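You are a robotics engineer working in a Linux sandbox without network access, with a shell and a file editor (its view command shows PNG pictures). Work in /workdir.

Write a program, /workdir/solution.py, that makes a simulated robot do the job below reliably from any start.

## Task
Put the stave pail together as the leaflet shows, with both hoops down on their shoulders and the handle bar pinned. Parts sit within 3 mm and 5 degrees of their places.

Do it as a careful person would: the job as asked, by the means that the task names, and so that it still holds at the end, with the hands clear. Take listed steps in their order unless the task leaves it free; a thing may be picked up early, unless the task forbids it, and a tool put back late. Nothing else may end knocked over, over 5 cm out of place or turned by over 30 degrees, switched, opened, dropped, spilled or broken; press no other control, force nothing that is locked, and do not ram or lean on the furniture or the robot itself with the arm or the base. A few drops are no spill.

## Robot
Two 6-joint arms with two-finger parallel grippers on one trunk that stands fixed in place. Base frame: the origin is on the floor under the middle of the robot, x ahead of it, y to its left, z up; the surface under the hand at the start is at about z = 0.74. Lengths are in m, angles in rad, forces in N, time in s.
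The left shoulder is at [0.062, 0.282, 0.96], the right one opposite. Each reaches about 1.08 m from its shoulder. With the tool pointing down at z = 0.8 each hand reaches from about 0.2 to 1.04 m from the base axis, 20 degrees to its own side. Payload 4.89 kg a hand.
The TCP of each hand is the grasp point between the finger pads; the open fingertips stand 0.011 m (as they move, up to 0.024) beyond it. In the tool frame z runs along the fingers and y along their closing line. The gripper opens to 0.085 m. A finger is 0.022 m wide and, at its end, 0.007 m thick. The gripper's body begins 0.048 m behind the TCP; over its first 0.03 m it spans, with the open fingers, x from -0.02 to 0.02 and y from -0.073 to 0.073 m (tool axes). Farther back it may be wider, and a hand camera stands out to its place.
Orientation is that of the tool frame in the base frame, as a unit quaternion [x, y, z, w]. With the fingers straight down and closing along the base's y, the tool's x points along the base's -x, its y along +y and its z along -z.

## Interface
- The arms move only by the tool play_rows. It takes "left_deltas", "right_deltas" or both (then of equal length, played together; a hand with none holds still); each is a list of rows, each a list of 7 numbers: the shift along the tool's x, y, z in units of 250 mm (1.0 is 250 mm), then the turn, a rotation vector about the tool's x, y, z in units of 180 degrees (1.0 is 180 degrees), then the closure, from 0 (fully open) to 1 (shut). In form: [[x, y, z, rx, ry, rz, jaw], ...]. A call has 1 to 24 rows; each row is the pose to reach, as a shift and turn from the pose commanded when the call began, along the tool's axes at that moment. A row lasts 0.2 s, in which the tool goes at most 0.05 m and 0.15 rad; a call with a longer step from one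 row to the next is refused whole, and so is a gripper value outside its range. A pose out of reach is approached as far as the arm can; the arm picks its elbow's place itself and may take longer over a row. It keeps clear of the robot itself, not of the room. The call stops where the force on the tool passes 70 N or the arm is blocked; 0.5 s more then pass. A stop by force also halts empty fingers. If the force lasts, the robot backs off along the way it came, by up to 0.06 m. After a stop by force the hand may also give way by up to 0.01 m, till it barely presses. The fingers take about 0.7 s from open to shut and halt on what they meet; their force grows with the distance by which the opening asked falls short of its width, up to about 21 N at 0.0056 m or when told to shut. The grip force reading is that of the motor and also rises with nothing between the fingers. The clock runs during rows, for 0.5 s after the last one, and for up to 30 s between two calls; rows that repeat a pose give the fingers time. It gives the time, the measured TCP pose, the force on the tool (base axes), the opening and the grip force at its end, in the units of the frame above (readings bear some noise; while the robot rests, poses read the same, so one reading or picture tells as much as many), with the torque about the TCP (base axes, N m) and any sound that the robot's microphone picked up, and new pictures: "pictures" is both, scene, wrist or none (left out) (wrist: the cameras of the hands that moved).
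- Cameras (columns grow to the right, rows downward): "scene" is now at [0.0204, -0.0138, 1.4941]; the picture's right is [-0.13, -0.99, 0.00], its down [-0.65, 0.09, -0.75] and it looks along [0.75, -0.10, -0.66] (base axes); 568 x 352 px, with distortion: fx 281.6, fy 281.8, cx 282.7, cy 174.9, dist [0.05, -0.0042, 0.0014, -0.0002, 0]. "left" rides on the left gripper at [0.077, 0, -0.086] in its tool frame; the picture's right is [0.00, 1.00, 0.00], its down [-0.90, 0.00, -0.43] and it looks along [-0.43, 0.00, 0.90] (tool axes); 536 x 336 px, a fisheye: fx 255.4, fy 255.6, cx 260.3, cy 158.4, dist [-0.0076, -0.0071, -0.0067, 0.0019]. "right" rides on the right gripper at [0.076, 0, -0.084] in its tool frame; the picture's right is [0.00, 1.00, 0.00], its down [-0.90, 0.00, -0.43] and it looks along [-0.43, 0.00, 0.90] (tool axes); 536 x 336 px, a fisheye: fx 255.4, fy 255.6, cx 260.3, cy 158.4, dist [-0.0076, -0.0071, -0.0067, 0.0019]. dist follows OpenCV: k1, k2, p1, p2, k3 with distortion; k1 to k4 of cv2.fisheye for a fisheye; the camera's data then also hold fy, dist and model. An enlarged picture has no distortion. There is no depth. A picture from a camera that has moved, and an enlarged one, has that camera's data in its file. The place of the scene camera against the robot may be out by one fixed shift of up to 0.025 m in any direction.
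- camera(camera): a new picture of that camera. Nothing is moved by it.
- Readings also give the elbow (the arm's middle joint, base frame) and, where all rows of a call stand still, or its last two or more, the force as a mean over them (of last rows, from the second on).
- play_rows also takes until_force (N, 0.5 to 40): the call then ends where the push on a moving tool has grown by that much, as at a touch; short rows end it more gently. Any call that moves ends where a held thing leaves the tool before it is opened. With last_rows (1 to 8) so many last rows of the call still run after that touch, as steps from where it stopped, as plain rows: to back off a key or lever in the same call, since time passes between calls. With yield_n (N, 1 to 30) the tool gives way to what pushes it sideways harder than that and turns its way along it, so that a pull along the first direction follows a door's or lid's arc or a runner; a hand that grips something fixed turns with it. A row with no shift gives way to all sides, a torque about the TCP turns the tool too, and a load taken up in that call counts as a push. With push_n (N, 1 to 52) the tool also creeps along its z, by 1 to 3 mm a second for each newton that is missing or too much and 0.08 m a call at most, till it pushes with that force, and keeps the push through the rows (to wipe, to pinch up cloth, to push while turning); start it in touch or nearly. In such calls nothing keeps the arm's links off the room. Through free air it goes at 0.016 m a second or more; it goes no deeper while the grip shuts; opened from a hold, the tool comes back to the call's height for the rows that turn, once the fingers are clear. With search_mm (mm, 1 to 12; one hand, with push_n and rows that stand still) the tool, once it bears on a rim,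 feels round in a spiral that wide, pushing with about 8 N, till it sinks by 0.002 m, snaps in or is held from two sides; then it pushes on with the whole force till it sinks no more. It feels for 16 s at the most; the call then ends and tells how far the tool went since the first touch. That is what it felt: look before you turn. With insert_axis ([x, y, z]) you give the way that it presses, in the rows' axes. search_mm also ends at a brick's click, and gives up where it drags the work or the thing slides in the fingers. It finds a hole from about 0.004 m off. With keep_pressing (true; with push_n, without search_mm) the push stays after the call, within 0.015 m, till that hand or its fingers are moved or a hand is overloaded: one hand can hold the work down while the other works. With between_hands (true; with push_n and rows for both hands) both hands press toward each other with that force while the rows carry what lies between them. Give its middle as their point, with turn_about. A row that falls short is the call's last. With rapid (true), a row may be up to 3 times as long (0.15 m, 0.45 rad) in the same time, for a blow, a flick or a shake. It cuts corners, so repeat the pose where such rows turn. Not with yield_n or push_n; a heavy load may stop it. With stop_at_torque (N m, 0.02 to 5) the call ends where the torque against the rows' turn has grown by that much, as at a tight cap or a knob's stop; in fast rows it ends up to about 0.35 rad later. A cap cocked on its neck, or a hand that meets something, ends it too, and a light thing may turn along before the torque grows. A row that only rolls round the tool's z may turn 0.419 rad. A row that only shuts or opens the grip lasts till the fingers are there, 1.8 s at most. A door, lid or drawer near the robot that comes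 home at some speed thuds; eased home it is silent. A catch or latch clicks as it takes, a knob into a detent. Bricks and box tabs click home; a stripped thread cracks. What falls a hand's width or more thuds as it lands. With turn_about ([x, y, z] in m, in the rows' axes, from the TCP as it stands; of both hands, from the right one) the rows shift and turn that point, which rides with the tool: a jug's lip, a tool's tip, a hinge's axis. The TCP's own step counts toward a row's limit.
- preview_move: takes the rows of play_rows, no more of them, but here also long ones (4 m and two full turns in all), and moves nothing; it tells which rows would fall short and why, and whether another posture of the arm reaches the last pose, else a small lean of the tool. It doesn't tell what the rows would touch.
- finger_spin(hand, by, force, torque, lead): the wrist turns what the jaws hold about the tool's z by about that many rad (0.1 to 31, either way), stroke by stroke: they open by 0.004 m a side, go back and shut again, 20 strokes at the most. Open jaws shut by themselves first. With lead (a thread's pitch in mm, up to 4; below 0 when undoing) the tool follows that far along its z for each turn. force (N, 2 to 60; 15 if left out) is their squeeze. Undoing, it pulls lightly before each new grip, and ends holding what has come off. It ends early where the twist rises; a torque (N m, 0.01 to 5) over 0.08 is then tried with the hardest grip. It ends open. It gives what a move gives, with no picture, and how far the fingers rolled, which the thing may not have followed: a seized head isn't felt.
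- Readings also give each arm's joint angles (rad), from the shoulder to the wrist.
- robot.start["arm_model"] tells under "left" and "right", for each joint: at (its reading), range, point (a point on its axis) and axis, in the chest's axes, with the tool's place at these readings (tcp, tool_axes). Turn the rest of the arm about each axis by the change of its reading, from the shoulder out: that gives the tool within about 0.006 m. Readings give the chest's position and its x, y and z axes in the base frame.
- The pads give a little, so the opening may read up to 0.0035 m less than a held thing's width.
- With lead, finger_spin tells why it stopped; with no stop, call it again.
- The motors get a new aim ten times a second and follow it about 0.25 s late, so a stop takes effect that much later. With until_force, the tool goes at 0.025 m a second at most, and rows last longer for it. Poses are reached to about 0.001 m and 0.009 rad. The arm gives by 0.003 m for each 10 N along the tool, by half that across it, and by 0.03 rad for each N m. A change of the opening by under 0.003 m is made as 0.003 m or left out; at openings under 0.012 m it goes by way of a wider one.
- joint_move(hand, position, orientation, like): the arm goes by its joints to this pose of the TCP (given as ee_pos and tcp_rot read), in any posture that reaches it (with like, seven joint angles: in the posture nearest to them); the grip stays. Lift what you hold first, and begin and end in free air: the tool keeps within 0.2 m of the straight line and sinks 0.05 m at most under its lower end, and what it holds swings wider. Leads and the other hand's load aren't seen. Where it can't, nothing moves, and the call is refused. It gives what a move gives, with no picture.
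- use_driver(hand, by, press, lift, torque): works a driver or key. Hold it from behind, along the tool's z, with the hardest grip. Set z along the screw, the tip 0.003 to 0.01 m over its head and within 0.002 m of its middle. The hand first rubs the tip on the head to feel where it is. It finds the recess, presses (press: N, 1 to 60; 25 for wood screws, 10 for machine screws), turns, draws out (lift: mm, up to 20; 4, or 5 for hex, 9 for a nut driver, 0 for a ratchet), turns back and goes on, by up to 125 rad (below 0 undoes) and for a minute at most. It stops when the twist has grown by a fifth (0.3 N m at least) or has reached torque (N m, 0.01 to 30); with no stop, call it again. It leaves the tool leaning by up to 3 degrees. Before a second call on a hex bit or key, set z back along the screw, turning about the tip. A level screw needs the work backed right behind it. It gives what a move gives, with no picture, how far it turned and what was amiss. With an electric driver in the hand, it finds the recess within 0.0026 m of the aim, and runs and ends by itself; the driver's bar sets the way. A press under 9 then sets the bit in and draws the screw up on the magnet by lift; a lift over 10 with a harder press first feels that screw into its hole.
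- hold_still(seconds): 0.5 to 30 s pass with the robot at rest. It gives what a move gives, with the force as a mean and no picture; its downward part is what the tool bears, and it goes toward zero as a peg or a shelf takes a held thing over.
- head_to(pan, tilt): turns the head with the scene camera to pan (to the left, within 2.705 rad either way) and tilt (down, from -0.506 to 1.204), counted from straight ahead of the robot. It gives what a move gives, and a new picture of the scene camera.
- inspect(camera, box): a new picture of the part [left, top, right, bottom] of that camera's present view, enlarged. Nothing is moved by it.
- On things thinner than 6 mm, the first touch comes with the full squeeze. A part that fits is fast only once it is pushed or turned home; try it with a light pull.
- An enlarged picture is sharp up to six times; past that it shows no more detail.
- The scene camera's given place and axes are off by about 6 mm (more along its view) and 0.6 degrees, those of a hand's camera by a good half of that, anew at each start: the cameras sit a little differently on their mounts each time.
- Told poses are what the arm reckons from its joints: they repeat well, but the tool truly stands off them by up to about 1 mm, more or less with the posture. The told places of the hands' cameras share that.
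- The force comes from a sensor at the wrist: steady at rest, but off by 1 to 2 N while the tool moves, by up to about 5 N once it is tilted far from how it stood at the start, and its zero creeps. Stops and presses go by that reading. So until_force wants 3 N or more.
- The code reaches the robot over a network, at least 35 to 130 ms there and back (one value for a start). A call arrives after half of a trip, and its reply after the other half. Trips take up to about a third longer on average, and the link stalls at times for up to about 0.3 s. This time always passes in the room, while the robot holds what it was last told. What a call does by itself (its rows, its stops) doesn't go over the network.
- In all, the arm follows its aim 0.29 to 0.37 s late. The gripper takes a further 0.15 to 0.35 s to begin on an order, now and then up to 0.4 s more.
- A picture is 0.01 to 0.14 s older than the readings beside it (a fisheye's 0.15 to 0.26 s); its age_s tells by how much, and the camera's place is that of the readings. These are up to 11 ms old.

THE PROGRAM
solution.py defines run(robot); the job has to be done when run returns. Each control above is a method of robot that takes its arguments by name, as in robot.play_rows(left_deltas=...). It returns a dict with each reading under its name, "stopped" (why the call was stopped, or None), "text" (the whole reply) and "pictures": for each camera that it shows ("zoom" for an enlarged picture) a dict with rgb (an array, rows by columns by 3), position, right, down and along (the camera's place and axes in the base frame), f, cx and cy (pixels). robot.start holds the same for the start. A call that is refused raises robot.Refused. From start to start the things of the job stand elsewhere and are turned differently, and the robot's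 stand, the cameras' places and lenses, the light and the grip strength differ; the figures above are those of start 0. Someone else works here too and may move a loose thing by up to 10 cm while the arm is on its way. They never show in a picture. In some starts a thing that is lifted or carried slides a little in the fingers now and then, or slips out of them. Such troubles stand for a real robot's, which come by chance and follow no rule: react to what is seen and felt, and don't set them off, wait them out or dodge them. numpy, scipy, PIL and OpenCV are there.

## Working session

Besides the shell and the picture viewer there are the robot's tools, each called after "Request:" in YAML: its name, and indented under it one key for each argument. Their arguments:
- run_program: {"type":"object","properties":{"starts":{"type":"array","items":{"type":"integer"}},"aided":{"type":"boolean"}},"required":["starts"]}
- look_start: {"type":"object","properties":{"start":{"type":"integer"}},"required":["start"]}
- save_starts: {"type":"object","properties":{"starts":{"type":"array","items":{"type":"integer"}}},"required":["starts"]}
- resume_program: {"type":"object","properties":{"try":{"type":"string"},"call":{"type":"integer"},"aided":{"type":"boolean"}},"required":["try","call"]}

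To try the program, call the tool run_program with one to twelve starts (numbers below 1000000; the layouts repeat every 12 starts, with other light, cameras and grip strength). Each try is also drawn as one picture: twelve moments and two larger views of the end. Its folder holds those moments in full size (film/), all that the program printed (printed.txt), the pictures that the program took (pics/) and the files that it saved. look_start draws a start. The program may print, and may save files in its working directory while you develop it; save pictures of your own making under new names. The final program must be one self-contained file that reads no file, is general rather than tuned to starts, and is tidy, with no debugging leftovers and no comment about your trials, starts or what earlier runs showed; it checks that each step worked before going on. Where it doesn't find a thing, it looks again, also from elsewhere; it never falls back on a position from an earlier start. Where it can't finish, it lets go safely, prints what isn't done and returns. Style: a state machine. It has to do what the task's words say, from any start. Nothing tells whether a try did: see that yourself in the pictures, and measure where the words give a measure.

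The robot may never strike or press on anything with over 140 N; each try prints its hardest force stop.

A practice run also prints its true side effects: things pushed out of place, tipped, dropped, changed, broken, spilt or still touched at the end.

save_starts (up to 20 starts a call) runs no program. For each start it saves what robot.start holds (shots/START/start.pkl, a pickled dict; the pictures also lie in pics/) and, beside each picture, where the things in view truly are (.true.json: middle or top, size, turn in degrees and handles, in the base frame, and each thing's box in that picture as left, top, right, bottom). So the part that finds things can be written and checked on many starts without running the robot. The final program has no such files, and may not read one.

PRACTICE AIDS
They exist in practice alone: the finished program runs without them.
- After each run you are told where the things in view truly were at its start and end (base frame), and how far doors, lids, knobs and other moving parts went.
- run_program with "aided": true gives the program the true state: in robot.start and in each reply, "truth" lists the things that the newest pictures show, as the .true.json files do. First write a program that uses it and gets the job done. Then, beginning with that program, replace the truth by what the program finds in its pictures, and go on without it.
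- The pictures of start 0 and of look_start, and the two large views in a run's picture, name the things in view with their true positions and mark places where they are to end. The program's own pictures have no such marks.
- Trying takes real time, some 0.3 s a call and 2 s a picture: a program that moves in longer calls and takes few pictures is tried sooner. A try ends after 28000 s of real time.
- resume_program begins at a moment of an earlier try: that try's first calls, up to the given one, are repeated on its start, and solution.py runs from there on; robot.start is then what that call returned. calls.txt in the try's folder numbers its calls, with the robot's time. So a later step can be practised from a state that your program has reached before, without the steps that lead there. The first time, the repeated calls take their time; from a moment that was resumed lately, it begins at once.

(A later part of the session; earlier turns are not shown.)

```bash
cd /workdir; cat src/d_fit.py; cat src/e_motion.py
```

```text
from c_shapes import *  # dev

# ------------------------------------------------------------------ colours

WOOD, PINE, RED, TABLE = range(4)


def ramp(v, low, high):
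    return np.clip((v - low) / (high - low), 0, 1)


def cached(function):
    def lookup(view):
        if function.__name__ not in view.cache:
            view.cache[function.__name__] = function(view)
        return view.cache[function.__name__]
    return lookup


def balanced(view):
    """The picture's red, green and blue with colour cast and brightness set by the green of the table."""
    rgb = cv2.GaussianBlur(view.rgb.astype(np.float32), (0, 0), 0.7)
    if "gain" not in view.cache:
        thin = rgb[::3, ::3].reshape(-1, 3) + 6
        r, g, b = np.log(thin).T
        green = (r - g < 0.08) & (g > b) & (g > 4.1) & (2 * g - r - b > 0.13)
        if green.mean() > 0.08:
            view.mount.table_colour = np.median(thin[green], 0) - 6
        view.cache["gain"] = (TABLE_COLOUR / view.mount.table_colour).astype(np.float32)
    return cv2.split(rgb * view.cache["gain"])


@cached
def colours(view):
    """Per pixel, from 0 to 255: any wood, pale wood, red, table."""
    r, g, b = balanced(view)
    glare = ramp(cv2.blur(view.rgb[..., 0], (3, 3)).astype(np.float32), 232, 248)
    r = r + glare * np.maximum(g + 0.6 * (g - b) - r, 0)
    wood = ramp((r - b) / (r + b + 20), 0.09, 0.17) * ramp((r - g) / (r + g + 20), -0.01, 0.02)
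    hue = (g - b) / np.maximum(r - b, 8)
    pine = wood * ((1 - glare) * ramp(hue - 0.001 * (np.clip(r, 110, 215) - 200), 0.52, 0.58) + glare * ramp(g, 140, 160))
    red = ramp((r - g) / (r + g + 20), 0.14, 0.2) * ramp(hue, 0.27, 0.2)
    table = ramp((g - r) / (r + g + 20), 0.01, 0.04) * ramp((g - b) / (g + b + 20), -0.005, 0.02)
    return (255 * cv2.merge([wood, pine, red, table])).astype(np.uint8)


@cached
def contrast(view):
    """Channels, in sixteenths, in which a part's edge stands out and a shadow's edge hardly does."""
    r, g, b = balanced(view)
    return (16 * cv2.merge([0.13 * (r + g + b), r - g, 0.8 * (g - b)])).astype(np.int16)


@cached
def unmasked(view):
    """255 where the camera sees past the robot itself and inside its image circle."""
    mask = np.full(view.rgb.shape[:2], 255, np.uint8)
    if view.model == "fisheye":
        lit = (cv2.blur(view.rgb, (3, 3)).max(2) > 14).astype(np.uint8)
        v, u = np.indices(mask.shape)
        rim = np.hypot(u - view.centre[0], v - view.centre[1]) > 0.9 * view.focal[0]
        mask[rim & (cv2.erode(lit, np.ones((7, 7))) == 0)] = 0
    eye, along = view.pose[:3, 3], view.pose[:3, 2]
    solids = [apply(tool, corners) for tool, width in view.hands for corners in gripper_corners(width, 0.7 * MM)]
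    for centre, radius in view.balls:
        solids.append(centre + polygon(radius, 12) @ frame(centre - eye, view.pose[:3, 0])[:, :2].T)
    for corners in solids:
        if (unit(corners - eye) @ along).min() > 0.15:
            paint(mask, view, corners, 0)
    return mask


def paint(image, view, corners, value):
    px = np.clip(view.project(corners), -4000, 4000)
    cv2.fillConvexPoly(image, cv2.convexHull(np.round(px * 8).astype(np.int32)), value, shift=3)


def silhouette(view, things):
    mask = np.zeros(view.rgb.shape[:2], np.uint8)
    for thing in things:
        for piece in thing.shape.pieces:
            paint(mask, view, apply(thing.T, piece), 1)
    return mask


# -------------------------------------------------------------- edge fitting

def hidden_by(things, eye, pts, grow=0.7 * MM):
    hidden = np.zeros(len(pts), bool)
    if len(things) and len(pts):
        sight = unit(pts - eye)
        to = np.array([t.middle for t in things]) - eye
        miss = (to * to).sum(1) - (sight @ to.T) ** 2
        near = miss < np.array([t.shape.radius + grow for t in things]) ** 2
        for k in np.nonzero(near.any(0))[0]:
            rows = np.nonzero(near[:, k] & ~hidden)[0]
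            back = inv(things[k].T)
            hidden[rows] = things[k].shape.hides(apply(back, eye), apply(back, pts[rows]), grow)
    return hidden


class Outline:
    """The edge samples of a thing that one view can see."""

    def __init__(self, thing, view, others):
        self.thing, self.view = thing, view
        eye = view.pose[:3, 3]
        local = apply(inv(thing.T), eye)
        e = thing.shape.edges
        sight = unit(local - e[:, :3])
        a, b = (e[:, 6:9] * sight).sum(1), (e[:, 9:12] * sight).sum(1)
        rim = a * b < 0
        keep = rim | ((e[:, 12] > 0) & (np.maximum(a, b) > 0.2))
        keep &= np.abs((e[:, 3:6] * sight).sum(1)) < 0.97
        e, rim, sight = e[keep], rim[keep], sight[keep]
        world = apply(thing.T, e[:, :3])
        px = view.project(world)
        rows = np.nonzero(view.inside(px, 4) & ((world - eye) @ view.pose[:3, 2] > 0.03))[0]
        if len(rows):
            rows = rows[sample(unmasked(view), px[rows]) > 250]
            rows = rows[~thing.shape.hides(local, e[rows, :3] + 2 * MM * sight[rows], -0.3 * MM)]
            rows = rows[~hidden_by(others, eye, world[rows] + 1.5 * MM * unit(eye - world[rows]))]
        self.edges, self.rim = e[rows], rim[rows]
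        self.weight = np.where(self.rim, 1.0, self.edges[:, 12])
        self.scale = np.linalg.norm(thing.middle - eye) / view.focal[0]

    def __len__(self):
        return len(self.edges)

    def locate(self):
        """Pixels, outward normals and the normal shift in pixels per metre in the camera's axes."""
        to_camera = inv(self.view.pose) @ self.thing.T
        R = to_camera[:3, :3]
        c = apply(to_camera, self.edges[:, :3])
        px = self.view.pixels(c[:, None] + 1e-4 * np.vstack([np.zeros(3), np.eye(3)]))
        slope = (px[:, 1:] - px[:, :1]) * 1e4
        along = unit(np.einsum("nk,nkj->nj", self.edges[:, 3:6] @ R.T, slope))
        normal = along[:, ::-1] * [1, -1]
        rate = np.einsum("nkj,nj->nk", slope, normal)
        sign = np.where((rate * ((self.edges[:, 6:9] + self.edges[:, 9:12]) @ R.T)).sum(1) < 0, -1.0, 1.0)[:, None]
        return c, px[:, 0], normal * sign, rate * sign

    def search(self, reach):
        """Look along each sample's normal for the picture's edge: offset in pixels and how clear it is."""
        c, px, normal, rate = self.locate()
        n = int(np.clip(math.ceil(reach / self.scale), 2, 30))
        line = px[:, None] + np.arange(-n - 2, n + 3)[None, :, None] * normal[:, None]
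        side = normal[:, None, ::-1] * [1.0, -1.0]
        image = contrast(self.view)
        profile = (sample(image, line + side) + sample(image, line - side)).astype(np.float32) / 16
        strength = np.linalg.norm(profile[:, 2:] - profile[:, :-2], axis=2) / 4
        free = sample(unmasked(self.view), line) > 250
        strength *= free[:, 2:] & free[:, :-2]
        mid, before, after = strength[:, 1:-1], strength[:, :-2], strength[:, 2:]
        steps = np.arange(-n, n + 1)
        own = sample(colours(self.view), line[:, 2:-2] - 2.5 * normal[:, None]) / 255
        plausible = np.where(self.rim[:, None], 1 - 0.85 * own[..., TABLE], 1.0)
        merit = np.sqrt(mid) * plausible * ((mid >= before) & (mid > after)) * np.exp(-0.6 * (steps / n) ** 2)
        best = merit.argmax(1)
        rows = np.arange(len(px))
        m, lo, hi = mid[rows, best], before[rows, best], after[rows, best]
        offset = steps[best] + np.clip(0.5 * (lo - hi) / np.minimum(lo - 2 * m + hi, -1e-6), -0.5, 0.5)
        clear = ramp(m, 1.0, 5.0) * plausible[rows, best] * (merit[rows, best] > 0)
        return c, rate, offset, clear

    def equations(self, reach, pivot):
        """Weighted rows for the thing's twist about the pivot and for the camera's twist."""
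        c, rate, offset, clear = self.search(reach)
        seen = inv(self.view.pose) @ pivot
        local = rate @ seen[:3, :3]
        J = np.hstack([local, np.cross(apply(inv(seen), c), local), -rate, -np.cross(c, rate)])
        noise = math.hypot(0.7, 0.25 * MM / self.scale)
        return J, offset, 0.25 * clear * self.weight / noise ** 2, max(reach / self.scale / 2.5, 0.8)

    def support(self, slack=1.0):
        """Per sample, from 0 to 1: whether the picture has an edge where the model has it."""
        tolerance = max(0.9, 0.6 * MM / self.scale)
        _, _, offset, clear = self.search(2.5 * tolerance * self.scale)
        return clear * np.exp(-0.5 * (offset / tolerance / slack) ** 2)


def outlines(thing, views, others=()):
    others = [o for o in others if o is not thing]
    corners = apply(thing.T, thing.shape.sparse[::8])
    found = [Outline(thing, view, others) for view in views if view.inside(view.project(corners)).any()]
    return [o for o in found if len(o) >= 4]


def judge(thing, seen):
    """Share of the visible edges that the pictures bear out."""
    thing.visible = sum(o.weight.sum() for o in seen)
    thing.score = sum(o.support() @ o.weight for o in seen) / (thing.visible + 10)
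    return thing.score


def likeness(thing, views, others):
    """A stricter score, for telling similar poses apart; faint inner edges add to it."""
    seen = outlines(thing, views, others)
    return sum((o.support(0.55) - 0.15 * ~o.rim).sum() for o in seen) / (sum(o.rim.sum() for o in seen) + 10)


FREE = (0.02, 0.02, 0.02, 0.3, 0.3, 0.3)
UPRIGHT = (0.02, 0.02, 0.006, 1e-6, 1e-6, 0.3)
FLAT = (0.02, 0.02, 1e-6, 1e-6, 1e-6, 0.3)
FIXED = (1e-6,) * 6
COARSE, FINE = (8, 5, 3, 2, 1.2), (3, 2, 1.2, 1.0)


class Unknown:
    """The pose of things that move as one: how far it may be off about a pivot, by default in base axes."""

    def __init__(self, things, spread=FREE, pivot=None):
        self.things, self.spread = things, spread
        self.start = self.pivot = pose(things[0].middle) if pivot is None else pivot

    def move(self, d):
        motion = nudged(self.pivot, d) @ inv(self.pivot)
        self.pivot = motion @ self.pivot
        for thing in self.things:
            thing.T = motion @ thing.T


def adjust(unknowns, views, others=(), reaches=COARSE, camera=None):
    """Move things onto their edges in the views. `camera` names a correction of the views to find with them."""
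    owner = {thing: i for i, unknown in enumerate(unknowns) for thing in unknown.things}
    solids = list(owner) + [o for o in others if o not in owner]
    fixes = list(dict.fromkeys(getattr(v, camera) for v in views)) if camera else []
    prior = 1 / np.concatenate([item.spread for item in unknowns + fixes] + [(1e-9,) * 6]) ** 2
    seen = {}
    for k, reach in enumerate(reaches):
        if k % 2 == 0:
            seen = {thing: outlines(thing, views, solids) for thing in owner}
        blocks = []
        for thing, i in owner.items():
            for o in seen[thing]:
                j = len(unknowns) + (fixes.index(getattr(o.view, camera)) if camera else 0)
                blocks.append((np.r_[6 * i:6 * i + 6, 6 * j:6 * j + 6],) + o.equations(reach * MM, unknowns[i].pivot))
        pull = [twist(u.pivot, u.start) for u in unknowns] + [twist(f.T, np.eye(4)) for f in fixes]
        d = robust_step(blocks, prior, np.concatenate(pull + [np.zeros(6)])).reshape(-1, 6)
        for unknown, step in zip(unknowns, d):
            unknown.move(step)
        for fix, step in zip(fixes, d[len(unknowns):]):
            fix.T = nudged(fix.T, step)
    return [judge(thing, seen[thing]) for thing in owner]


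def robust_step(blocks, prior, pull):
    """One least-squares step in which outlying edges fade out."""
    d = np.zeros(len(prior))
    for _ in range(4):
        H, g = np.diag(prior), prior * pull
        for columns, J, offset, weight, band in blocks:
            weighted = J.T * (weight / (1 + ((offset - J @ d[columns]) / band) ** 2) ** 2)
            H[np.ix_(columns, columns)] += weighted @ J
            g[columns] += weighted @ offset
        d = np.linalg.solve(H, g)
    return d


def fit(thing, views, others=(), reaches=COARSE, spread=FREE, pivot=None):
    return adjust([Unknown([thing], spread, pivot)], views, others, reaches)[0]
from d_fit import *  # dev

# ---------------------------------------------------------------- the robot

class Trouble(Exception):
    """A step did not go as planned; looking again may mend it."""


class Arm:
    def __init__(self, side, start):
        chest = pose(start["chest position"], tidy(np.array(start["chest axes"]).T))
        self.side = side
        self.kin = Kinematics(start["arm_model"][side], chest)
        self.base = apply(chest, self.kin.base * self.kin.mirror)
        self.opening = OPEN
        self.load = self.grip = None
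        self.trail = []
        self.read(start)

    def read(self, reply):
        value = lambda name: np.array(reply[self.side + "_" + name], float)
        self.T = pose(value("ee_pos"), Rotation.from_quat(value("tcp_rot")).as_matrix())
        self.width, self.force = float(value("gripper_width")), value("force")
        self.balls = arm_balls(self.kin.forward(value("joint angles")[Kinematics.JOINTS])[1])[0]
        if self.load:
            self.load.T = self.T @ self.grip

    def reaches(self, poses):
        return self.kin.inverse(poses)[1].all()

    def joints(self, T):
        return self.kin.inverse(T)[0][0]

    def holding(self, T):
        """The tool pose that brings the load to T."""
        return T @ inv(self.grip)


class Rig:
    """The robot's controls in terms of poses in the base frame."""

    def __init__(self, robot):
        self.robot = robot
        self.arms = [Arm(side, robot.start) for side in ("left", "right")]
        self.mounts = {"left": Mount(0.004, 0.007), "right": Mount(0.004, 0.007), "scene": Mount(0.02, 0.012)}
        self.lenses = {name: self.view(name, robot.start["pictures"][name]) for name in self.mounts}
        self.lens_poses = {arm.side: inv(arm.T) @ self.lenses[arm.side].told for arm in self.arms}

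    def other(self, arm):
        return self.arms[1 - self.arms.index(arm)]

    def absorb(self, reply):
        for arm in self.arms:
            arm.read(reply)
        return reply["stopped"]

    def play(self, arm, poses, **options):
        """Run through the poses and come to rest on the last. Gives the reason of a stop, or None."""
        poses = list(poses) + [poses[-1]]
        for k in range(0, len(poses), 24):
            rows = [[*(d[:3] / 0.25), *(d[3:] / math.pi), 1 - arm.opening / OPEN]
                    for d in (twist(arm.T, T) for T in poses[k:k + 24])]
            try:
                reply = self.robot.play_rows(**{arm.side + "_deltas": np.array(rows).tolist()}, **options)
            except self.robot.Refused as refusal:
                raise Trouble(f"a move was refused: {refusal}")
            way = [arm.T] + poses[k:k + 24]
            stop = self.absorb(reply)
            arm.trail += way[:np.argmin([np.dot(gap(T, arm.T), (1, 0.1)) for T in way]) + 1]
            if stop:
                return stop
        return None

    def run(self, arm, poses):
        stop = self.play(arm, poses)
        if stop:
            raise Trouble(stop)

    def slide(self, arm, *goals, step=0.02):
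        """Straight lines through free air."""
        self.run(arm, straight([arm.T, *goals], step))

    def withdraw(self, arm, *goals):
        """Straight lines out into free air, from where there is no way to retrace."""
        try:
            self.slide(arm, *goals)
        finally:
            arm.trail = []

    def feel(self, arm, *goals, force=4.0, step=0.005):
        """Straight lines that end at a touch. Tells whether there was one."""
        stop = self.play(arm, straight([arm.T, *goals], step), until_force=force)
        if stop and "as much as was asked" not in stop:
            raise Trouble(stop)
        return bool(stop)

    def set_jaws(self, arm, opening):
        arm.opening = min(opening, OPEN)
        self.play(arm, [arm.T])

    def aim_head(self, target):
        x, y, z = target - self.lenses["scene"].pose[:3, 3]
        reply = self.robot.head_to(pan=math.atan2(y, x), tilt=min(math.atan2(-z, math.hypot(x, y)), 1.2))
        self.absorb(reply)
        return self.picture("scene")

    def view(self, camera, picture):
        return View(picture, self.mounts[camera], [(arm.T, arm.width) for arm in self.arms],
                    [ball for arm in self.arms for ball in zip(arm.balls, 1.15 * BALL_RADII)])

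    def picture(self, camera):
        self.lenses[camera] = self.view(camera, self.robot.camera(camera=camera)["pictures"][camera])
        return self.lenses[camera]

    def lens(self, camera):
        """The camera as it now stands, without a new picture."""
        lens = self.lenses[camera]
        for arm in self.arms:
            if arm.side == camera:
                lens.told = arm.T @ self.lens_poses[camera]
        return lens

    def zoom(self, camera, points, margin=0.012):
        """An enlarged picture of what lies round the points: a list of one view, or of none if they are out of sight."""
        lens = self.lens(camera)
        px = lens.project(points)
        px = px[lens.inside(px) & ((points - lens.pose[:3, 3]) @ lens.pose[:3, 2] > 0)]
        if len(px) < max(1, len(points) // 5):
            return []
        border = margin * lens.focal[0] / np.linalg.norm(points.mean(0) - lens.pose[:3, 3])
        low, high = px.min(0) - border, px.max(0) + border
        half = np.minimum(np.maximum((high - low) / 2, max(high - low) / 3.2), lens.size / 2 - 1)
        half = np.maximum(half, 30)
        centre = np.clip((low + high) / 2, half, lens.size - 1 - half)
        box = np.r_[centre - half, centre + half].round().astype(int).tolist()
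        view = self.view(camera, self.robot.inspect(camera=camera, box=box)["pictures"]["zoom"])
        if "gain" in lens.cache:
            view.cache["gain"] = lens.cache["gain"]
        return [view]


def straight(poses, step):
    rows = []
    for A, B in zip(poses, poses[1:]):
        shift, turn = gap(A, B)
        n = max(1, math.ceil(max(shift / step, turn / min(0.12, 6 * step))))
        rows += [between(A, B, k / n) for k in range(1, n + 1)]
    return rows


# ------------------------------------------------------- clearance and routes

class World:
    """What is known of the table and of all that is on it."""

    def __init__(self):
        self.table_z = 0.74
        self.table = np.array([[0.0, -9.0], [9.0, 9.0]])
        self.things = []
        self.clutter = np.zeros((0, 3))

    def room_gaps(self, pts):
        """Distances to the table top and to the walls behind the table and to its right."""
        return np.minimum(pts[..., 2] - self.table_z,
                          np.minimum(self.table[1, 0] - pts[..., 0], pts[..., 1] - self.table[0, 1]) + 0.05)

    def of_kind(self, *kinds):
        return [t for t in self.things if t.kind in kinds]


MARGIN = 0.025


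class Space:
    """The clearance of an arm among the things. `beside` is the other arm, where it is to count."""

    def __init__(self, world, skip=(), beside=None):
        self.world = world
        clouds = [t.skin for t in world.things if t not in skip] + [world.clutter, TRUNK]
        self.balls, self.radii = TRUNK, np.full(len(TRUNK), TRUNK_RADIUS)
        if beside:
            clouds.append(apply(beside.T, gripper_skin(round(beside.width / MM))))
            self.balls, self.radii = np.vstack([TRUNK, beside.balls]), np.r_[self.radii, BALL_RADII]
        self.points = np.vstack(clouds)
        self.tree = cKDTree(self.points, balanced_tree=False, compact_nodes=False)

    def near(self, pts, cap):
        return np.minimum(self.tree.query(pts, distance_upper_bound=cap)[0], cap)

    def load_gap(self, shape, T, cap=MARGIN):
        return self.near(apply(T, shape.sparse), cap).min()

    def hand_gap(self, T, width, cap=MARGIN):
        """The gripper against the things."""
        local = apply(inv(T), self.points)
        local = local[(local[:, 2] < 0.025 + cap) & (np.abs(local[:, 1]) < 0.075 + cap)
                      & (np.abs(local[:, 0] - 0.023) < 0.08 + cap) & (local[:, 2] > -0.205 - cap)]
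        slim = (local[:, 2] > cap - 0.075) & (np.abs(local[:, 0]) > 0.02 + cap)
        return gripper_gaps(local[~slim], width).min(initial=cap)

    def arm_gaps(self, kin, q, width, cap=MARGIN):
        """For rows of joint angles: the links against everything, and the gripper against the robot."""
        T, links = kin.forward(q)
        balls = arm_balls(links)
        gaps = np.minimum(self.near(balls, cap + 0.07), self.world.room_gaps(balls)) - BALL_RADII
        foreign = np.linalg.norm(balls[:, 1:, None] - self.balls, axis=3) - BALL_RADII[1:, None] - self.radii
        robot = np.concatenate([balls[:, :13], np.broadcast_to(self.balls, (len(T),) + self.balls.shape)], 1)
        hand = gripper_gaps((robot - T[:, None, :3, 3]) @ T[:, :3, :3], width) - np.r_[BALL_RADII[:13], self.radii]
        return np.minimum(np.minimum(gaps.min(1), foreign.min((1, 2))), np.minimum(hand.min(1), cap))

    def gaps(self, kin, q, width, carried=None):
        """For rows of joint angles: the least clearance of all, and the height of the lowest point over the table."""
        T = kin.forward(q)[0]
        place = lambda pts: pts @ T[:, :3, :3].transpose(0, 2, 1) + T[:, None, :3, 3]
        corners = gripper_corners(width)
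        body = place(corners.reshape(-1, 3))
        gaps = self.arm_gaps(kin, q, width)
        if carried is not None:
            load = place(carried)
            body = np.concatenate([body, load], 1)
            robot = np.linalg.norm(load[:, ::10, None] - self.balls, axis=3) - self.radii
            gaps = np.minimum(gaps, np.minimum(self.near(load, MARGIN).min(1), robot.min((1, 2))))
        gaps = np.minimum(gaps, self.world.room_gaps(body).min(1))
        radii = np.linalg.norm(corners[:, -1] - corners[:, 0], axis=1) / 2
        rough = (self.near(place(corners.mean(1)), MARGIN + radii.max()) - radii).min(1)
        for k in np.nonzero(rough < gaps)[0]:
            gaps[k] = min(gaps[k], self.hand_gap(T[k], width))
        return gaps, body[..., 2].min(1) - self.world.table_z


class Route:
    """A way for one arm through free air, made of straight pieces in joint space."""

    CRUISE = 0.15
    WEIGHTS = np.array([3, 3, 2.5, 1.3, 1.3, 1])

    def __init__(self, space, arm, goal):
        self.space, self.arm, self.kin = space, arm, arm.kin
        self.width = arm.width if arm.load else max(arm.width, arm.opening)
        self.carried = apply(arm.grip, arm.load.shape.sparse) if arm.load else None
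        self.ends = np.array([arm.T, goal])
        self.joints = self.kin.inverse(self.ends)[0]
        self.end_gaps, self.end_heights = space.gaps(self.kin, self.joints, self.width, self.carried)

    def piece(self, a, b, fineness=0.015):
        T = self.kin.forward(np.linspace(a, b, 7))[0]
        length = sum(max(shift + 0.15 * turn, 0.3 * turn) for shift, turn in map(gap, T, T[1:]))
        return np.linspace(a, b, max(2, math.ceil(length / fineness) + 1))

    def clear(self, q, high, widening):
        """Whether the rows keep the margin; near its ends the way may be as tight and as low as they are."""
        gaps, heights = self.space.gaps(self.kin, q, self.width, self.carried)
        away = self.kin.forward(q)[0][:, None, :3, 3] - self.ends[:, :3, 3]
        eased = np.minimum(self.end_gaps, np.maximum(self.end_gaps - 3 * MM, 0.6 * self.end_gaps)) - 0.5 * MM
        need = np.minimum((eased + widening * np.linalg.norm(away, axis=2)).min(1), MARGIN - MM)
        floor = (self.end_heights - 0.02 + 1.2 * np.linalg.norm(away[..., :2], axis=2)).min(1)
        return (gaps >= need) & ((heights >= np.minimum(floor, self.CRUISE)) | (not high))

    def waypoints(self, count):
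        """The two ends, raised and drawn-in poses near them, and random postures between those."""
        raised = [shifted(T, up * EZ + back * unit((self.arm.base - T[:3, 3]) * [1, 1, 0]))
                  for T in self.ends for up in (0.06, 0.12, 0.2) for back in (0, 0.06, 0.15)]
        raised += [shifted(T, up * EZ + 0.025 * heading(a)) for T in self.ends for up in (0.05, 0.14) for a in range(6)]
        q, ok = self.kin.inverse(raised)
        pool = np.vstack([self.joints, q[ok], self.kin.inverse(home_pose(self.arm))[0]])
        random = np.random.default_rng(count)
        a, b = pool[random.integers(len(pool), size=(2, count))]
        mixed = a + random.random((count, 6)) * (b - a) + random.normal(0, 0.15, (count, 6))
        back, ok = self.kin.inverse(self.kin.forward(mixed)[0])
        return np.vstack([pool, mixed[ok & (np.abs(back - mixed).max(1) < 0.01)]])

    def blocked(self, a, b, rules):
        """A posture on the piece that is not clear, or None."""
        rows = self.piece(a, b)
        for some in (rows[1::4], rows):
            bad = some[~self.clear(some, *rules)]
            if len(bad):
                return bad[len(bad) // 2]
        return None

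    def search(self, count, patience, *rules):
        """Try the shortest chain of waypoints; a blocked piece makes all pieces that pass near there dearer."""
        q = self.waypoints(count)
        q = q[self.clear(q, *rules) | (np.arange(len(q)) < 2)]
        spans = (q - q[:, None]) * self.WEIGHTS
        lengths = np.linalg.norm(spans, axis=2) + 1e-6
        cost, tried = lengths + 0.25, np.eye(len(q), dtype=bool)
        for _ in range(patience):
            before = csgraph.dijkstra(cost, indices=1, return_predecessors=True)[1]
            if before[0] < 0:
                break
            path = [0]
            while path[-1] != 1:
                path.append(before[path[-1]])
            untried = [(a, b) for a, b in zip(path, path[1:]) if not tried[a, b]]
            if not untried:
                return q[path]
            a, b = untried[-1]
            tried[a, b] = tried[b, a] = True
            bad = self.blocked(q[a], q[b], rules)
            if bad is not None:
                to = ((bad - q) * self.WEIGHTS)[:, None]
                share = np.clip((to * spans).sum(2) / lengths ** 2, 0, 1)[..., None]
                cost += ~tried * np.exp(-((to - share * spans) ** 2).sum(2) / 0.1)
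                cost[a, b] = cost[b, a] = 0
        return None

    def rows(self):
        for attempt in ((10, 60, True, 0.08), (20, 80, False, 0.03), (120, 300, False, 0.01)):
            path = self.search(*attempt)
            if path is not None:
                break
        else:
            raise Trouble(f"the {self.arm.side} arm finds no free way")
        rows = []
        for a, b in zip(path, path[1:]):
            q = self.piece(a, b)
            T = self.kin.forward(q)[0]
            gaps = self.space.gaps(self.kin, q, self.width, self.carried)[0]
            steps = np.array(list(map(gap, T, T[1:])))
            pace = np.clip(np.minimum(gaps[1:], gaps[:-1]) / MARGIN, 0.4, 1)
            time = np.r_[0, np.cumsum(np.maximum(steps[:, 0] / 0.042, steps[:, 1] / 0.13) / pace)]
            marks = np.linspace(0, time[-1], math.ceil(time[-1]) + 1)[1:]
            rows += list(self.kin.forward(a + np.outer(np.interp(marks, time, np.linspace(0, 1, len(q))), b - a))[0])
        return rows[:-1] + [self.ends[1]]


def home_pose(arm):
    """Drawn back and aside, so that the camera sees the middle of the table beside the fingers."""
    return pose([0.46, 0.43 * arm.kin.sign, 1.15], rot(0.3 * arm.kin.sign * EZ) @ rot(-0.2 * EY) @ DOWN)
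```

```bash
cd /workdir; cat src/f_grasp.py
```

```text
from e_motion import *  # dev

# ------------------------------------------------------------------- grasps

class Grasp:
    """The tool's pose in a part's frame. With a `final` grasp the part can be put in its place."""

    def __init__(self, tip, along, closing, width, cost, final):
        self.T = pose(tip - along * fingertip(width), np.column_stack([np.cross(closing, along), closing, along]))
        self.width, self.cost, self.final = width, cost, final


def both_ways(tip, along, closing, width, cost, final=False):
    return [Grasp(np.asarray(tip, float), along, side * closing, width, cost, final) for side in (1, -1)]


def degrees(*angles):
    return [math.radians(a) * side for a in angles for side in ((1, -1) if a else (1,))]


BALANCE = {kind: 0.455 * length for kind, length in STAVE_LENGTH.items()}


def width_grasps(kind):
    """From edge to edge of a stave. The skew ones suit a stave that lies rolled against something."""
    grasps = []
    for z in np.array([8, 22, 55, 70, 100, 130, 165] if kind == "long" else [8, 20, 30, 55, 65, 108]) * MM:
        outline = layers((stave_outline(STAVE_RADII[np.searchsorted(SHOULDERS, z)]), z))
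        for skew, face in itertools.product(degrees(0, 10, 20, 30, 40), (1, -1)):
            closing, down = heading(skew), face * heading(skew + math.pi / 2)
            touches = outline[[np.argmin(outline @ closing), np.argmax(outline @ closing)]]
            width, slant = np.ptp(touches @ closing), np.ptp(touches @ down)
            depths = [7, 4.5, 2.5] if skew else [10, 7, 4.5, 2.5] + [0.8, -1.5] * (face > 0)
            for lean, deep in itertools.product(degrees(0, 20) if skew else degrees(0, 15, 30, 45), np.array(depths) * MM):
                tip = touches.mean(0) + (slant / 2 + deep - 11 * MM * abs(math.sin(lean))) * down
                cost = 12 * abs(z - BALANCE[kind]) + lean ** 2 + 150 * max(7 * MM - deep, 0) + 120 * slant + 2 * abs(skew)
                grasps += both_ways(tip, down * math.cos(lean) + EZ * math.sin(lean), closing, width, cost)
    return grasps


def stave_grasps(kind):
    top, long = STAVE_LENGTH[kind], kind == "long"
    thick = STAVE_RADII - APOTHEM
    grasps = width_grasps(kind)
    for tilt in degrees(0, 15, 30, 45, 60, 75, 90):
        along = np.array([math.sin(tilt), 0, -math.cos(tilt)])
        reach = (15 if long else 13 - 3 * abs(math.sin(2 * tilt))) * MM
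        for aside in np.array([0, 4, -4, 8, -8]) * MM:
            centre = np.array([aside, thick[2] / 2, top - (22 if long else 14) * MM])
            grasps += both_ways(centre + reach * along, along, EY, thick[2], 1.2 * tilt ** 2 + 50 * abs(aside), True)
    for lean in degrees(0, 15, 30, 45):
        along = np.array([0, math.sin(lean), -math.cos(lean)])
        grasps += both_ways([0, 5 * MM, top - 12 * MM] + 10 * MM * along, along, EX, 38 * MM, 1 + lean ** 2)
    for lean in degrees(0, 15, 30, 45, 60, 90, 120, 135, 150, 165) + [math.pi]:
        along = np.array([math.cos(lean), 0, math.sin(lean)])
        for section, z in enumerate(np.array([20, 65, 106][:2 + long]) * MM):
            for deep in np.array([12, 4, -4]) * MM:
                if math.sin(lean) > -0.8 and (abs(math.sin(lean)) < 0.6 or section == 0):
                    cost = 12 * abs(z - BALANCE[kind]) + 50 * (12 * MM - deep)
                    grasps += both_ways([0, thick[section] / 2, z] + deep * along, along, EY, thick[section], cost)
    return grasps


def crown_grasps(kind):
    """Shallow grasps on the top of a stave that stands in the pail."""
    thick, grasps = STAVE_RADII[2] - APOTHEM, []
    for tilt in degrees(0, 15, 30):
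        along = np.array([math.sin(tilt), 0, -math.cos(tilt)])
        tip = [0, thick / 2, STAVE_LENGTH[kind] - 10.5 * MM + 9 * MM * abs(math.sin(tilt))]
        grasps += both_ways(tip, along, EY, thick, 4 * tilt ** 2)
    return grasps


def brace_grasps():
    """Across the top of a long stave in the pail, clear of the bar and of a hand on the bar's head."""
    grasps = []
    for lean in degrees(20, 30, 45):
        along, across = np.array([[0, math.sin(lean), -math.cos(lean)], [0, math.cos(lean), math.sin(lean)]])
        corner = STAVE_LENGTH["long"] * EZ + np.array([0, 11, -18] if lean > 0 else [0, 18, -24]) * MM
        grasps += both_ways(corner - 11 * MM * across, along, EX, 38 * MM, 0.0)
    return grasps


PINCH = {"wide": 11 * MM, "narrow": 9 * MM}


def rim_grasps(radius, height, depth, faces):
    grasps = []
    for out in map(heading, np.arange(24) * math.pi / 12):
        for face in faces:
            for tilt in degrees(0, 20):
                along = -face * EZ * math.cos(tilt) + np.cross(EZ, out) * math.sin(tilt)
                z = height / 2 + face * (height / 2 - depth + 11 * MM * abs(math.sin(tilt)))
                grasps += both_ways((radius - MM) * out + z * EZ, along, out, 2 * MM, 8 * tilt ** 2, True)
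    return grasps


def bar_grasps():
    grasps = []
    for face in (1, -1):
        for tilt in np.radians([0, 10, 20, 30]):
            along = np.array([math.sin(tilt), 0, -face * math.cos(tilt)])
            z = -face * (4.7 * MM - 11 * MM * math.sin(tilt))
            x = BAR_NECK - 3.5 * MM - 11 * MM * math.cos(tilt)
            grasps += both_ways([x, 0, z], along, EY, 30 * MM, 5 * tilt ** 2, True)
    for closing, down in ((EY, EZ), (EY, -EZ), (EZ, EY), (EZ, -EY)):
        for tilt in degrees(0, 30):
            for x in (0.0, -0.03, 0.03, 0.06):
                tip = x * EX + (4.5 * MM - 11 * MM * abs(math.sin(tilt))) * down
                grasps += both_ways(tip, down * math.cos(tilt) + EX * math.sin(tilt), closing, BAR_SIDE,
                                    10 * abs(x) + tilt ** 2)
    return grasps


def pin_grasps():
    grasps = []
    for out in map(heading, np.arange(24) * math.pi / 12):
        closing = np.cross(EZ, out)
        grasps += both_ways((PIN_SHAFT + 15 * MM) * EZ, -EZ, closing, 2 * PIN_HEAD_R, 0.0, True)
        for tilt, deep in itertools.product(np.radians([35, 45, 55, 65, 75]), (5.2 * MM, 4 * MM)):
            tip = (11 * MM * math.cos(tilt) - deep) * out + (PIN_SHAFT + 3 * MM + 11 * MM * math.sin(tilt)) * EZ
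            grasps += both_ways(tip, -out * math.sin(tilt) - EZ * math.cos(tilt), closing, 2 * PIN_HEAD_R,
                                300 * (5.2 * MM - deep), True)
    return grasps


GRASPS = {kind: stave_grasps(kind) for kind in STAVE_LENGTH}
GRASPS.update({kind: rim_grasps(*HOOPS[kind], PINCH[kind], (1, -1)) for kind in HOOPS})
GRASPS.update(bottom=rim_grasps(RIM, RIM_TOP, 8 * MM, (1,)), bar=bar_grasps(), pin=pin_grasps())


# ------------------------------------------------------------------ planning

class Seat:
    """A place for a part, the poses by which it gets there from free air, and how the other hand has to help."""

    def __init__(self, name, way, cost=0.0, helper=None):
        self.name, self.way, self.cost, self.helper = name, np.array(way), cost, helper


class Choice:
    def __init__(self, cost, **fields):
        self.cost = cost
        self.__dict__.update(fields)


def cheapest(options, examine, bound=math.inf, patience=40):
    """The best choice among (least cost, option) pairs, which `examine` turns into a choice or into None."""
    best = None
    for floor, option in sorted(options, key=lambda pair: pair[0]):
        patience -= best is not None
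        if floor >= bound or patience < 0:
            break
        choice = examine(option)
        if choice and floor + choice.cost < bound:
            best = choice
            bound = best.cost = floor + choice.cost
    return best


def tightness(clearance):
    """What a small clearance costs."""
    return math.inf if clearance < 1.2 * MM else max(0.0, 7 * MM - clearance) ** 2 / (3 * MM) ** 2


def strain(q):
    """What awkward postures cost: a nearly straight elbow, a wrist near its limits."""
    over = lambda value, limit: np.maximum(value - limit, 0)
    return (3 * over(-q[..., 2], -0.5) + over(np.abs(q[..., 4] - math.pi / 2), 0.5) + 0.04 * np.abs(q[..., 5])
            + 2 * over(np.abs(q[..., 5]), 2.8) + over(np.abs(q[..., 1] + q[..., 2] - q[..., 3]), 0.8))


def backed(T, distance):
    return T @ pose(-distance * EZ)


def covered(space, thing):
    """Whether something lies on the thing."""
    near = space.points[space.tree.query_ball_point(thing.middle, thing.shape.radius + 0.03)]
    near = near[near[:, 2] > thing.skin[:, 2].min() + 0.008]
    lifted = [thing.shape.depths(apply(inv(shifted(thing.T, up * EZ)), near)).min(1) for up in (0, 0.006, 0.014, 0.03)]
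    return ((np.min(lifted[1:], 0) < -2.5 * MM) & (lifted[0] > -1.5 * MM)).sum() > 5


def pick_options(world, arm, thing, grasps):
    """The grasps that the arm reaches from above, with what they cost."""
    if not grasps:
        return []
    T = thing.T @ np.reshape([g.T for g in grasps], (-1, 4, 4))
    q, ok = arm.kin.inverse(T)
    ok &= (T[:, 2, 2] < -0.3) & arm.kin.inverse(backed(T, 0.05))[1] & arm.kin.inverse(pose(0.03 * EZ) @ T)[1]
    pads = np.array([[11 * MM, g.width / 2 + 11 * MM, fingertip(g.width + 8 * MM)] for g in grasps])
    ok &= T[:, 2, 3] - (np.abs(T[:, 2, :3]) * pads).sum(1) > world.table_z
    cost = strain(q) + 1.5 * (1 + T[:, 2, 2]) + sum(2.0 * (np.abs(T - miss).max((1, 2)) < 0.2) for miss in thing.misses)
    return [(cost[k] + grasps[k].cost, grasps[k]) for k in np.nonzero(ok)[0]]


def examine_pick(space, arm, thing, grasp):
    T = thing.T @ grasp.T
    corners = apply(T, np.vstack([gripper_corners(grasp.width + play) for play in (0, 8 * MM)]))
    if space.world.room_gaps(corners).min() < 1.0 * MM:
        return None
    closed = min(space.hand_gap(T, grasp.width, 7 * MM), space.hand_gap(shifted(T, 0.025 * EZ), grasp.width, 7 * MM))
    if closed < 1.2 * MM or space.arm_gaps(arm.kin, arm.joints(T), OPEN)[0] < 0.012:
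        return None

    def examine(play):
        gaps = [space.hand_gap(backed(T, back), grasp.width + play, 7 * MM) for back in (0, 0.02, 0.05)]
        if space.world.room_gaps(apply(T, gripper_corners(grasp.width + play))).min() < 1.3 * MM:
            return None
        return Choice(tightness(min(closed, *gaps)), arm=arm, thing=thing, grasp=grasp, opening=grasp.width + play)

    return cheapest([(0.0, 20 * MM), (0.3, 13 * MM), (1.5, 8 * MM)], examine)


class Stance:
    """An arm imagined at a pose."""

    def __init__(self, arm, T, width):
        self.arm, self.T, self.width = arm, T, width
        self.balls = arm_balls(arm.kin.forward(arm.joints(T))[1])[0]
        self.space = Space(World(), beside=self)

    def leaves_room(self, arm, T, width, least=3 * MM):
        return (arm is not self.arm and self.space.arm_gaps(arm.kin, arm.joints(T), width)[0] > 0.015
                and self.space.hand_gap(T, width) > least and self.space.hand_gap(backed(T, 0.04), width) > 2 * least)


def plan_holds(world, arms, thing, grasps):
    """All ways to take hold of a thing where it stands, best first."""
    space, holds = Space(world, [thing] + [arm.load for arm in arms]), []
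    for arm in arms:
        for cost, grasp in pick_options(world, arm, thing, grasps):
            hold = examine_pick(space, arm, thing, grasp)
            if hold and hold.cost < math.inf:
                hold.cost += cost
                hold.stance = Stance(arm, thing.T @ grasp.T, grasp.width)
                holds.append(hold)
    return sorted(holds, key=lambda hold: hold.cost)


RELEASE = 9 * MM


def plan_seat(space, arm, shape, grip, width, seats, bound=math.inf):
    """The best seat for a part that the tool holds with the pose `grip` in the part's frame."""
    def examine(seat):
        tools = seat.way @ grip
        if seat.helper and not all(seat.helper.stance.leaves_room(arm, T, width) for T in tools[::-1]):
            return None
        if space.load_gap(shape, seat.way[0]) < 6 * MM:
            return None
        if space.arm_gaps(arm.kin, arm.kin.inverse(tools)[0], width).min() < 0.012:
            return None
        gaps = [space.hand_gap(T, width, 7 * MM) for T in tools[:-1]]
        gaps += [space.hand_gap(backed(tools[-1], back), width + RELEASE, 7 * MM) for back in (0, 0.03)]
        gaps.append(space.world.room_gaps(apply(tools[-1], gripper_corners(width))).min() + 4 * MM)
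        return Choice(tightness(min(gaps)) / 2, seat=seat)

    options = []
    ends = np.array([[seat.way[0] @ grip, seat.way[-1] @ grip, backed(seat.way[-1] @ grip, 0.04)] for seat in seats])
    q, ok = arm.kin.inverse(ends)
    for seat, rows, fine in zip(seats, q.reshape(-1, 3, 6), ok.reshape(-1, 3)):
        if fine.all() and np.ptp(rows, axis=0).max() < 1.0:
            options.append((seat.cost + strain(rows).max(), seat))
    return cheapest(options, examine, bound, 8)


def hands_apart(giving, taking):
    """The least clearance between two grippers on one part, as the second comes and the first leaves."""
    near = gripper_skin(round(giving.width / MM) + 10)
    gaps = [gripper_gaps(apply(inv(backed(taking.T, a)) @ backed(giving.T, b), near[::3]), taking.width + 20 * MM).min()
            for a, b in ((0, 0), (0.04, 0), (0, 0.04))]
    return min(gaps)


def takers(space, arm, thing, seats):
    """The final grasps with which the arm could seat the thing, best first."""
    found = []
    for grasp in sorted((g for g in GRASPS[thing.kind] if g.final), key=lambda g: g.cost):
        if len(found) >= 12:
            break
        seating = plan_seat(space, arm, thing.shape, grasp.T, grasp.width, seats)
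        if seating:
            found.append((grasp.cost + seating.cost, grasp))
    return sorted(found, key=lambda pair: pair[0])


RELAY = 4.0


def plan_fetch(world, arms, things, seats):
    """The best thing to take next, with which arm and grasp, be it straight to a seat or by way of the other hand."""
    best = None
    spaces = {thing: Space(world, [thing]) for thing in things}
    things = [thing for thing in things if not covered(spaces[thing], thing)]
    for relay, thing, arm in itertools.product((False, True), things, arms):
        space, bound = spaces[thing], best.cost if best else math.inf
        options = pick_options(world, arm, thing, [g for g in GRASPS[thing.kind] if g.final != relay])
        least = min(seat.cost for seat in seats)
        options = [(cost + relay * RELAY + least, grasp) for cost, grasp in options if cost + relay * RELAY + least < bound]
        seconds = takers(space, arms[1 - arms.index(arm)], thing, seats) if relay and options else []

        def examine(grasp):
            pick = examine_pick(space, arm, thing, grasp)
            if pick and relay:
                rest = next((cost for cost, second in seconds if hands_apart(grasp, second) > 8 * MM), math.inf)
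            else:
                seating = pick and plan_seat(space, arm, thing.shape, grasp.T, grasp.width, seats)
                rest = seating.cost if seating else math.inf
            if pick:
                pick.cost += rest - least
            return pick

        if seconds or not relay:
            best = cheapest(options, examine, bound) or best
    return best


def plan_relay(world, giver, taker, seats, places):
    """Where the giver should hold out its load, and how the taker should grasp it."""
    thing = giver.load
    space = Space(world, [thing])
    giving = Choice(0, T=inv(giver.grip), width=giver.width)
    turns = Rotation.random(1500, random_state=0).as_matrix()
    held = np.array([[pose(place - R @ thing.shape.middle, R) for R in turns] for place in places]).reshape(-1, 4, 4)

    def postures(arm, T):
        q, ok = arm.kin.inverse(T)
        return q, np.where(ok & arm.kin.inverse(backed(T, 0.07))[1], strain(q) + 2 * (1 + T[:, 2, 2]) ** 2, math.inf)

    first, first_cost = postures(giver, held @ giving.T)
    first_cost += 0.1 * np.abs(first - giver.joints(giver.T)).sum(1)

    def examine(grasp):
        apart = hands_apart(giving, grasp)
        second, second_cost = postures(taker, held @ grasp.T)
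        total = first_cost + second_cost
        for k in np.argsort(total)[:40 * (apart > 5 * MM)]:
            if (total[k] < math.inf and space.gaps(giver.kin, first[k], OPEN, apply(giver.grip, thing.shape.sparse))[0] >= MARGIN
                    and space.gaps(taker.kin, second[k], OPEN)[0] >= MARGIN
                    and Stance(giver, held[k] @ giving.T, giver.width).leaves_room(taker, held[k] @ grasp.T, grasp.width)):
                return Choice(total[k] + tightness(apart / 2), held=held[k], grasp=grasp)
        return None

    return cheapest(takers(space, taker, thing, seats), examine, patience=5)


UPSIDES = {"short": [EZ, EY, -EY], "long": [EZ, EY, -EY], "bar": [EZ, -EZ, EY, -EY], "wide": [EZ, -EZ],
           "narrow": [EZ, -EZ], "bottom": [EZ], "pin": [heading(k * math.pi / 12) for k in range(24)]}


def upside(kind, tool):
    """Of the sides that a part can rest with upward, the one toward a tool with this pose in the part's frame."""
    return min(UPSIDES[kind], key=lambda up: up @ tool[:3, 2])


def plan_lift(world, arms, things, absent=()):
    """The best grasp on any of the things that is only to be set down elsewhere."""
    best = None
    for thing in things:
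        space = Space(world, [thing, *absent])
        grasps = [g for g in GRASPS[thing.kind] if upside(thing.kind, g.T) @ g.T[:3, 2] < -0.55]
        for arm in [] if covered(space, thing) else arms:
            examine = functools.partial(examine_pick, space, arm, thing)
            best = cheapest(pick_options(world, arm, thing, grasps), examine, best.cost if best else math.inf) or best
    return best


def plan_parking(world, arm, avoid):
    """The tool's pose at which its load comes to rest in the open, well away from the point to avoid."""
    thing, space = arm.load, Space(world, [arm.load])
    up = upside(thing.kind, inv(arm.grip))
    tool = pose(R=frame(up, np.roll(up, 1) + 0.1).T) @ pose(-thing.shape.middle) @ inv(arm.grip)
    load = apply(arm.grip, thing.shape.sparse)
    lowest = apply(tool, np.vstack([load, *gripper_corners(arm.width)]))[:, 2].min()
    spots = layers((lattice(world.table + [[0.13], [-0.13]], 0.03), world.table_z))
    room = space.near(spots + 0.02 * EZ, 0.2) - np.linalg.norm(apply(tool, load)[:, :2], axis=1).max()
    costs = (30 * np.maximum(0.08 - room, 0) + 20 * np.maximum(0.28 - np.linalg.norm(spots - avoid, axis=1), 0)
             + 10 * np.maximum(np.linalg.norm((spots - arm.base)[:, :2], axis=1) - 0.66, 0) + np.linalg.norm(spots - thing.middle, axis=1))
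    T = np.array([[pose(spot - lowest * EZ, rot(a * EZ)) @ tool for a in np.arange(8) * math.pi / 4] for spot in spots]).reshape(-1, 4, 4)
    q, ok = arm.kin.inverse(T)
    ok &= arm.kin.inverse(pose(0.14 * EZ) @ T)[1]
    costs = np.repeat(costs, 8) + 2 * strain(q)

    def examine(T):
        above = arm.kin.inverse([shifted(T, up * EZ) for up in (0.02, 0.06)])[0]
        free = space.gaps(arm.kin, above, arm.width + 0.02, load)[0].min() > 0.012
        return Choice(0, T=T) if free and min(space.hand_gap(T, OPEN), space.load_gap(thing.shape, T @ arm.grip)) > 0.012 else None

    return cheapest(zip(costs[ok], T[ok]), examine)


def plan_shove(world, arms, thing):
    """A push with the shut fingers after which a lying thing can be lifted."""
    space, skin = Space(world, [thing]), thing.skin
    firm = Space(world, [t for t in world.things if t is thing or t.kind in HOOPS])
    before = firm.load_gap(thing.shape, thing.T)

    def examine(option):
        arm, T, shift = option
        poses = [shifted(T, d) for d in (0.05 * EZ, 0.02 * EZ, 0, shift / 2, shift)]
        if not arm.reaches(poses) or space.arm_gaps(arm.kin, arm.kin.inverse(poses)[0], 0.0).min() < 0.012:
            return None
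        clearance = min(space.hand_gap(T, 0.0, 7 * MM) for T in poses)
        if clearance < 1.5 * MM or min(firm.load_gap(thing.shape, shifted(thing.T, t * shift)) for t in (0.5, 1)) < min(before, 4 * MM):
            return None
        lift = plan_lift(world, arms, [thing.at(shifted(thing.T, shift))], [thing, *world.of_kind(*HOOPS)])
        return lift and Choice(tightness(clearance) + lift.cost, arm=arm, thing=thing, T=T, shift=shift)

    options = []
    for a, height in itertools.product(np.arange(16) * math.pi / 8, (3 * MM, RACK[3] + 2.5 * MM)):
        way, z = heading(a + math.atan2(*thing.T[1::-1, 2])), world.table_z + height
        behind = skin[(np.abs((skin - thing.middle) @ np.cross(EZ, way)) < 0.012) & (skin[:, 2] > z + 2 * MM)]
        if len(behind):
            tip = thing.middle + (((behind - thing.middle) @ way).min() - 0.019) * way
            for arm, side, length in itertools.product(arms, (1, -1), (0.04, 0.07)):
                T = pose([*tip[:2], z + fingertip(0.0)], frame(-EZ, side * np.cross(EZ, way)))
                options.append((10 * length + strain(arm.joints(T)), (arm, T, length * way)))
    return cheapest(options, examine, patience=12)


FARTHEST = 0.86


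def plan_site(world, arms, bottom):
    """The shift that brings the bottom to where both hands reach all round it."""
    space = Space(world, world.of_kind(*GRASPS))
    least = min(space.load_gap(bottom.shape, bottom.T), 8 * MM)

    def cost(shift):
        if min(space.load_gap(bottom.shape, shifted(bottom.T, t * shift)) for t in (0.3, 0.6, 1)) < least:
            return math.inf
        reach = max(np.linalg.norm((bottom.middle + shift - arm.base)[:2]) for arm in arms)
        return 4 * max(reach - FARTHEST, 0) + np.linalg.norm(shift) + 0.03 * shift.any()

    return min([d * heading(a) for d in (0, 0.03, 0.045, 0.06, 0.08) for a in np.radians(range(120, 241, 15))], key=cost)
```

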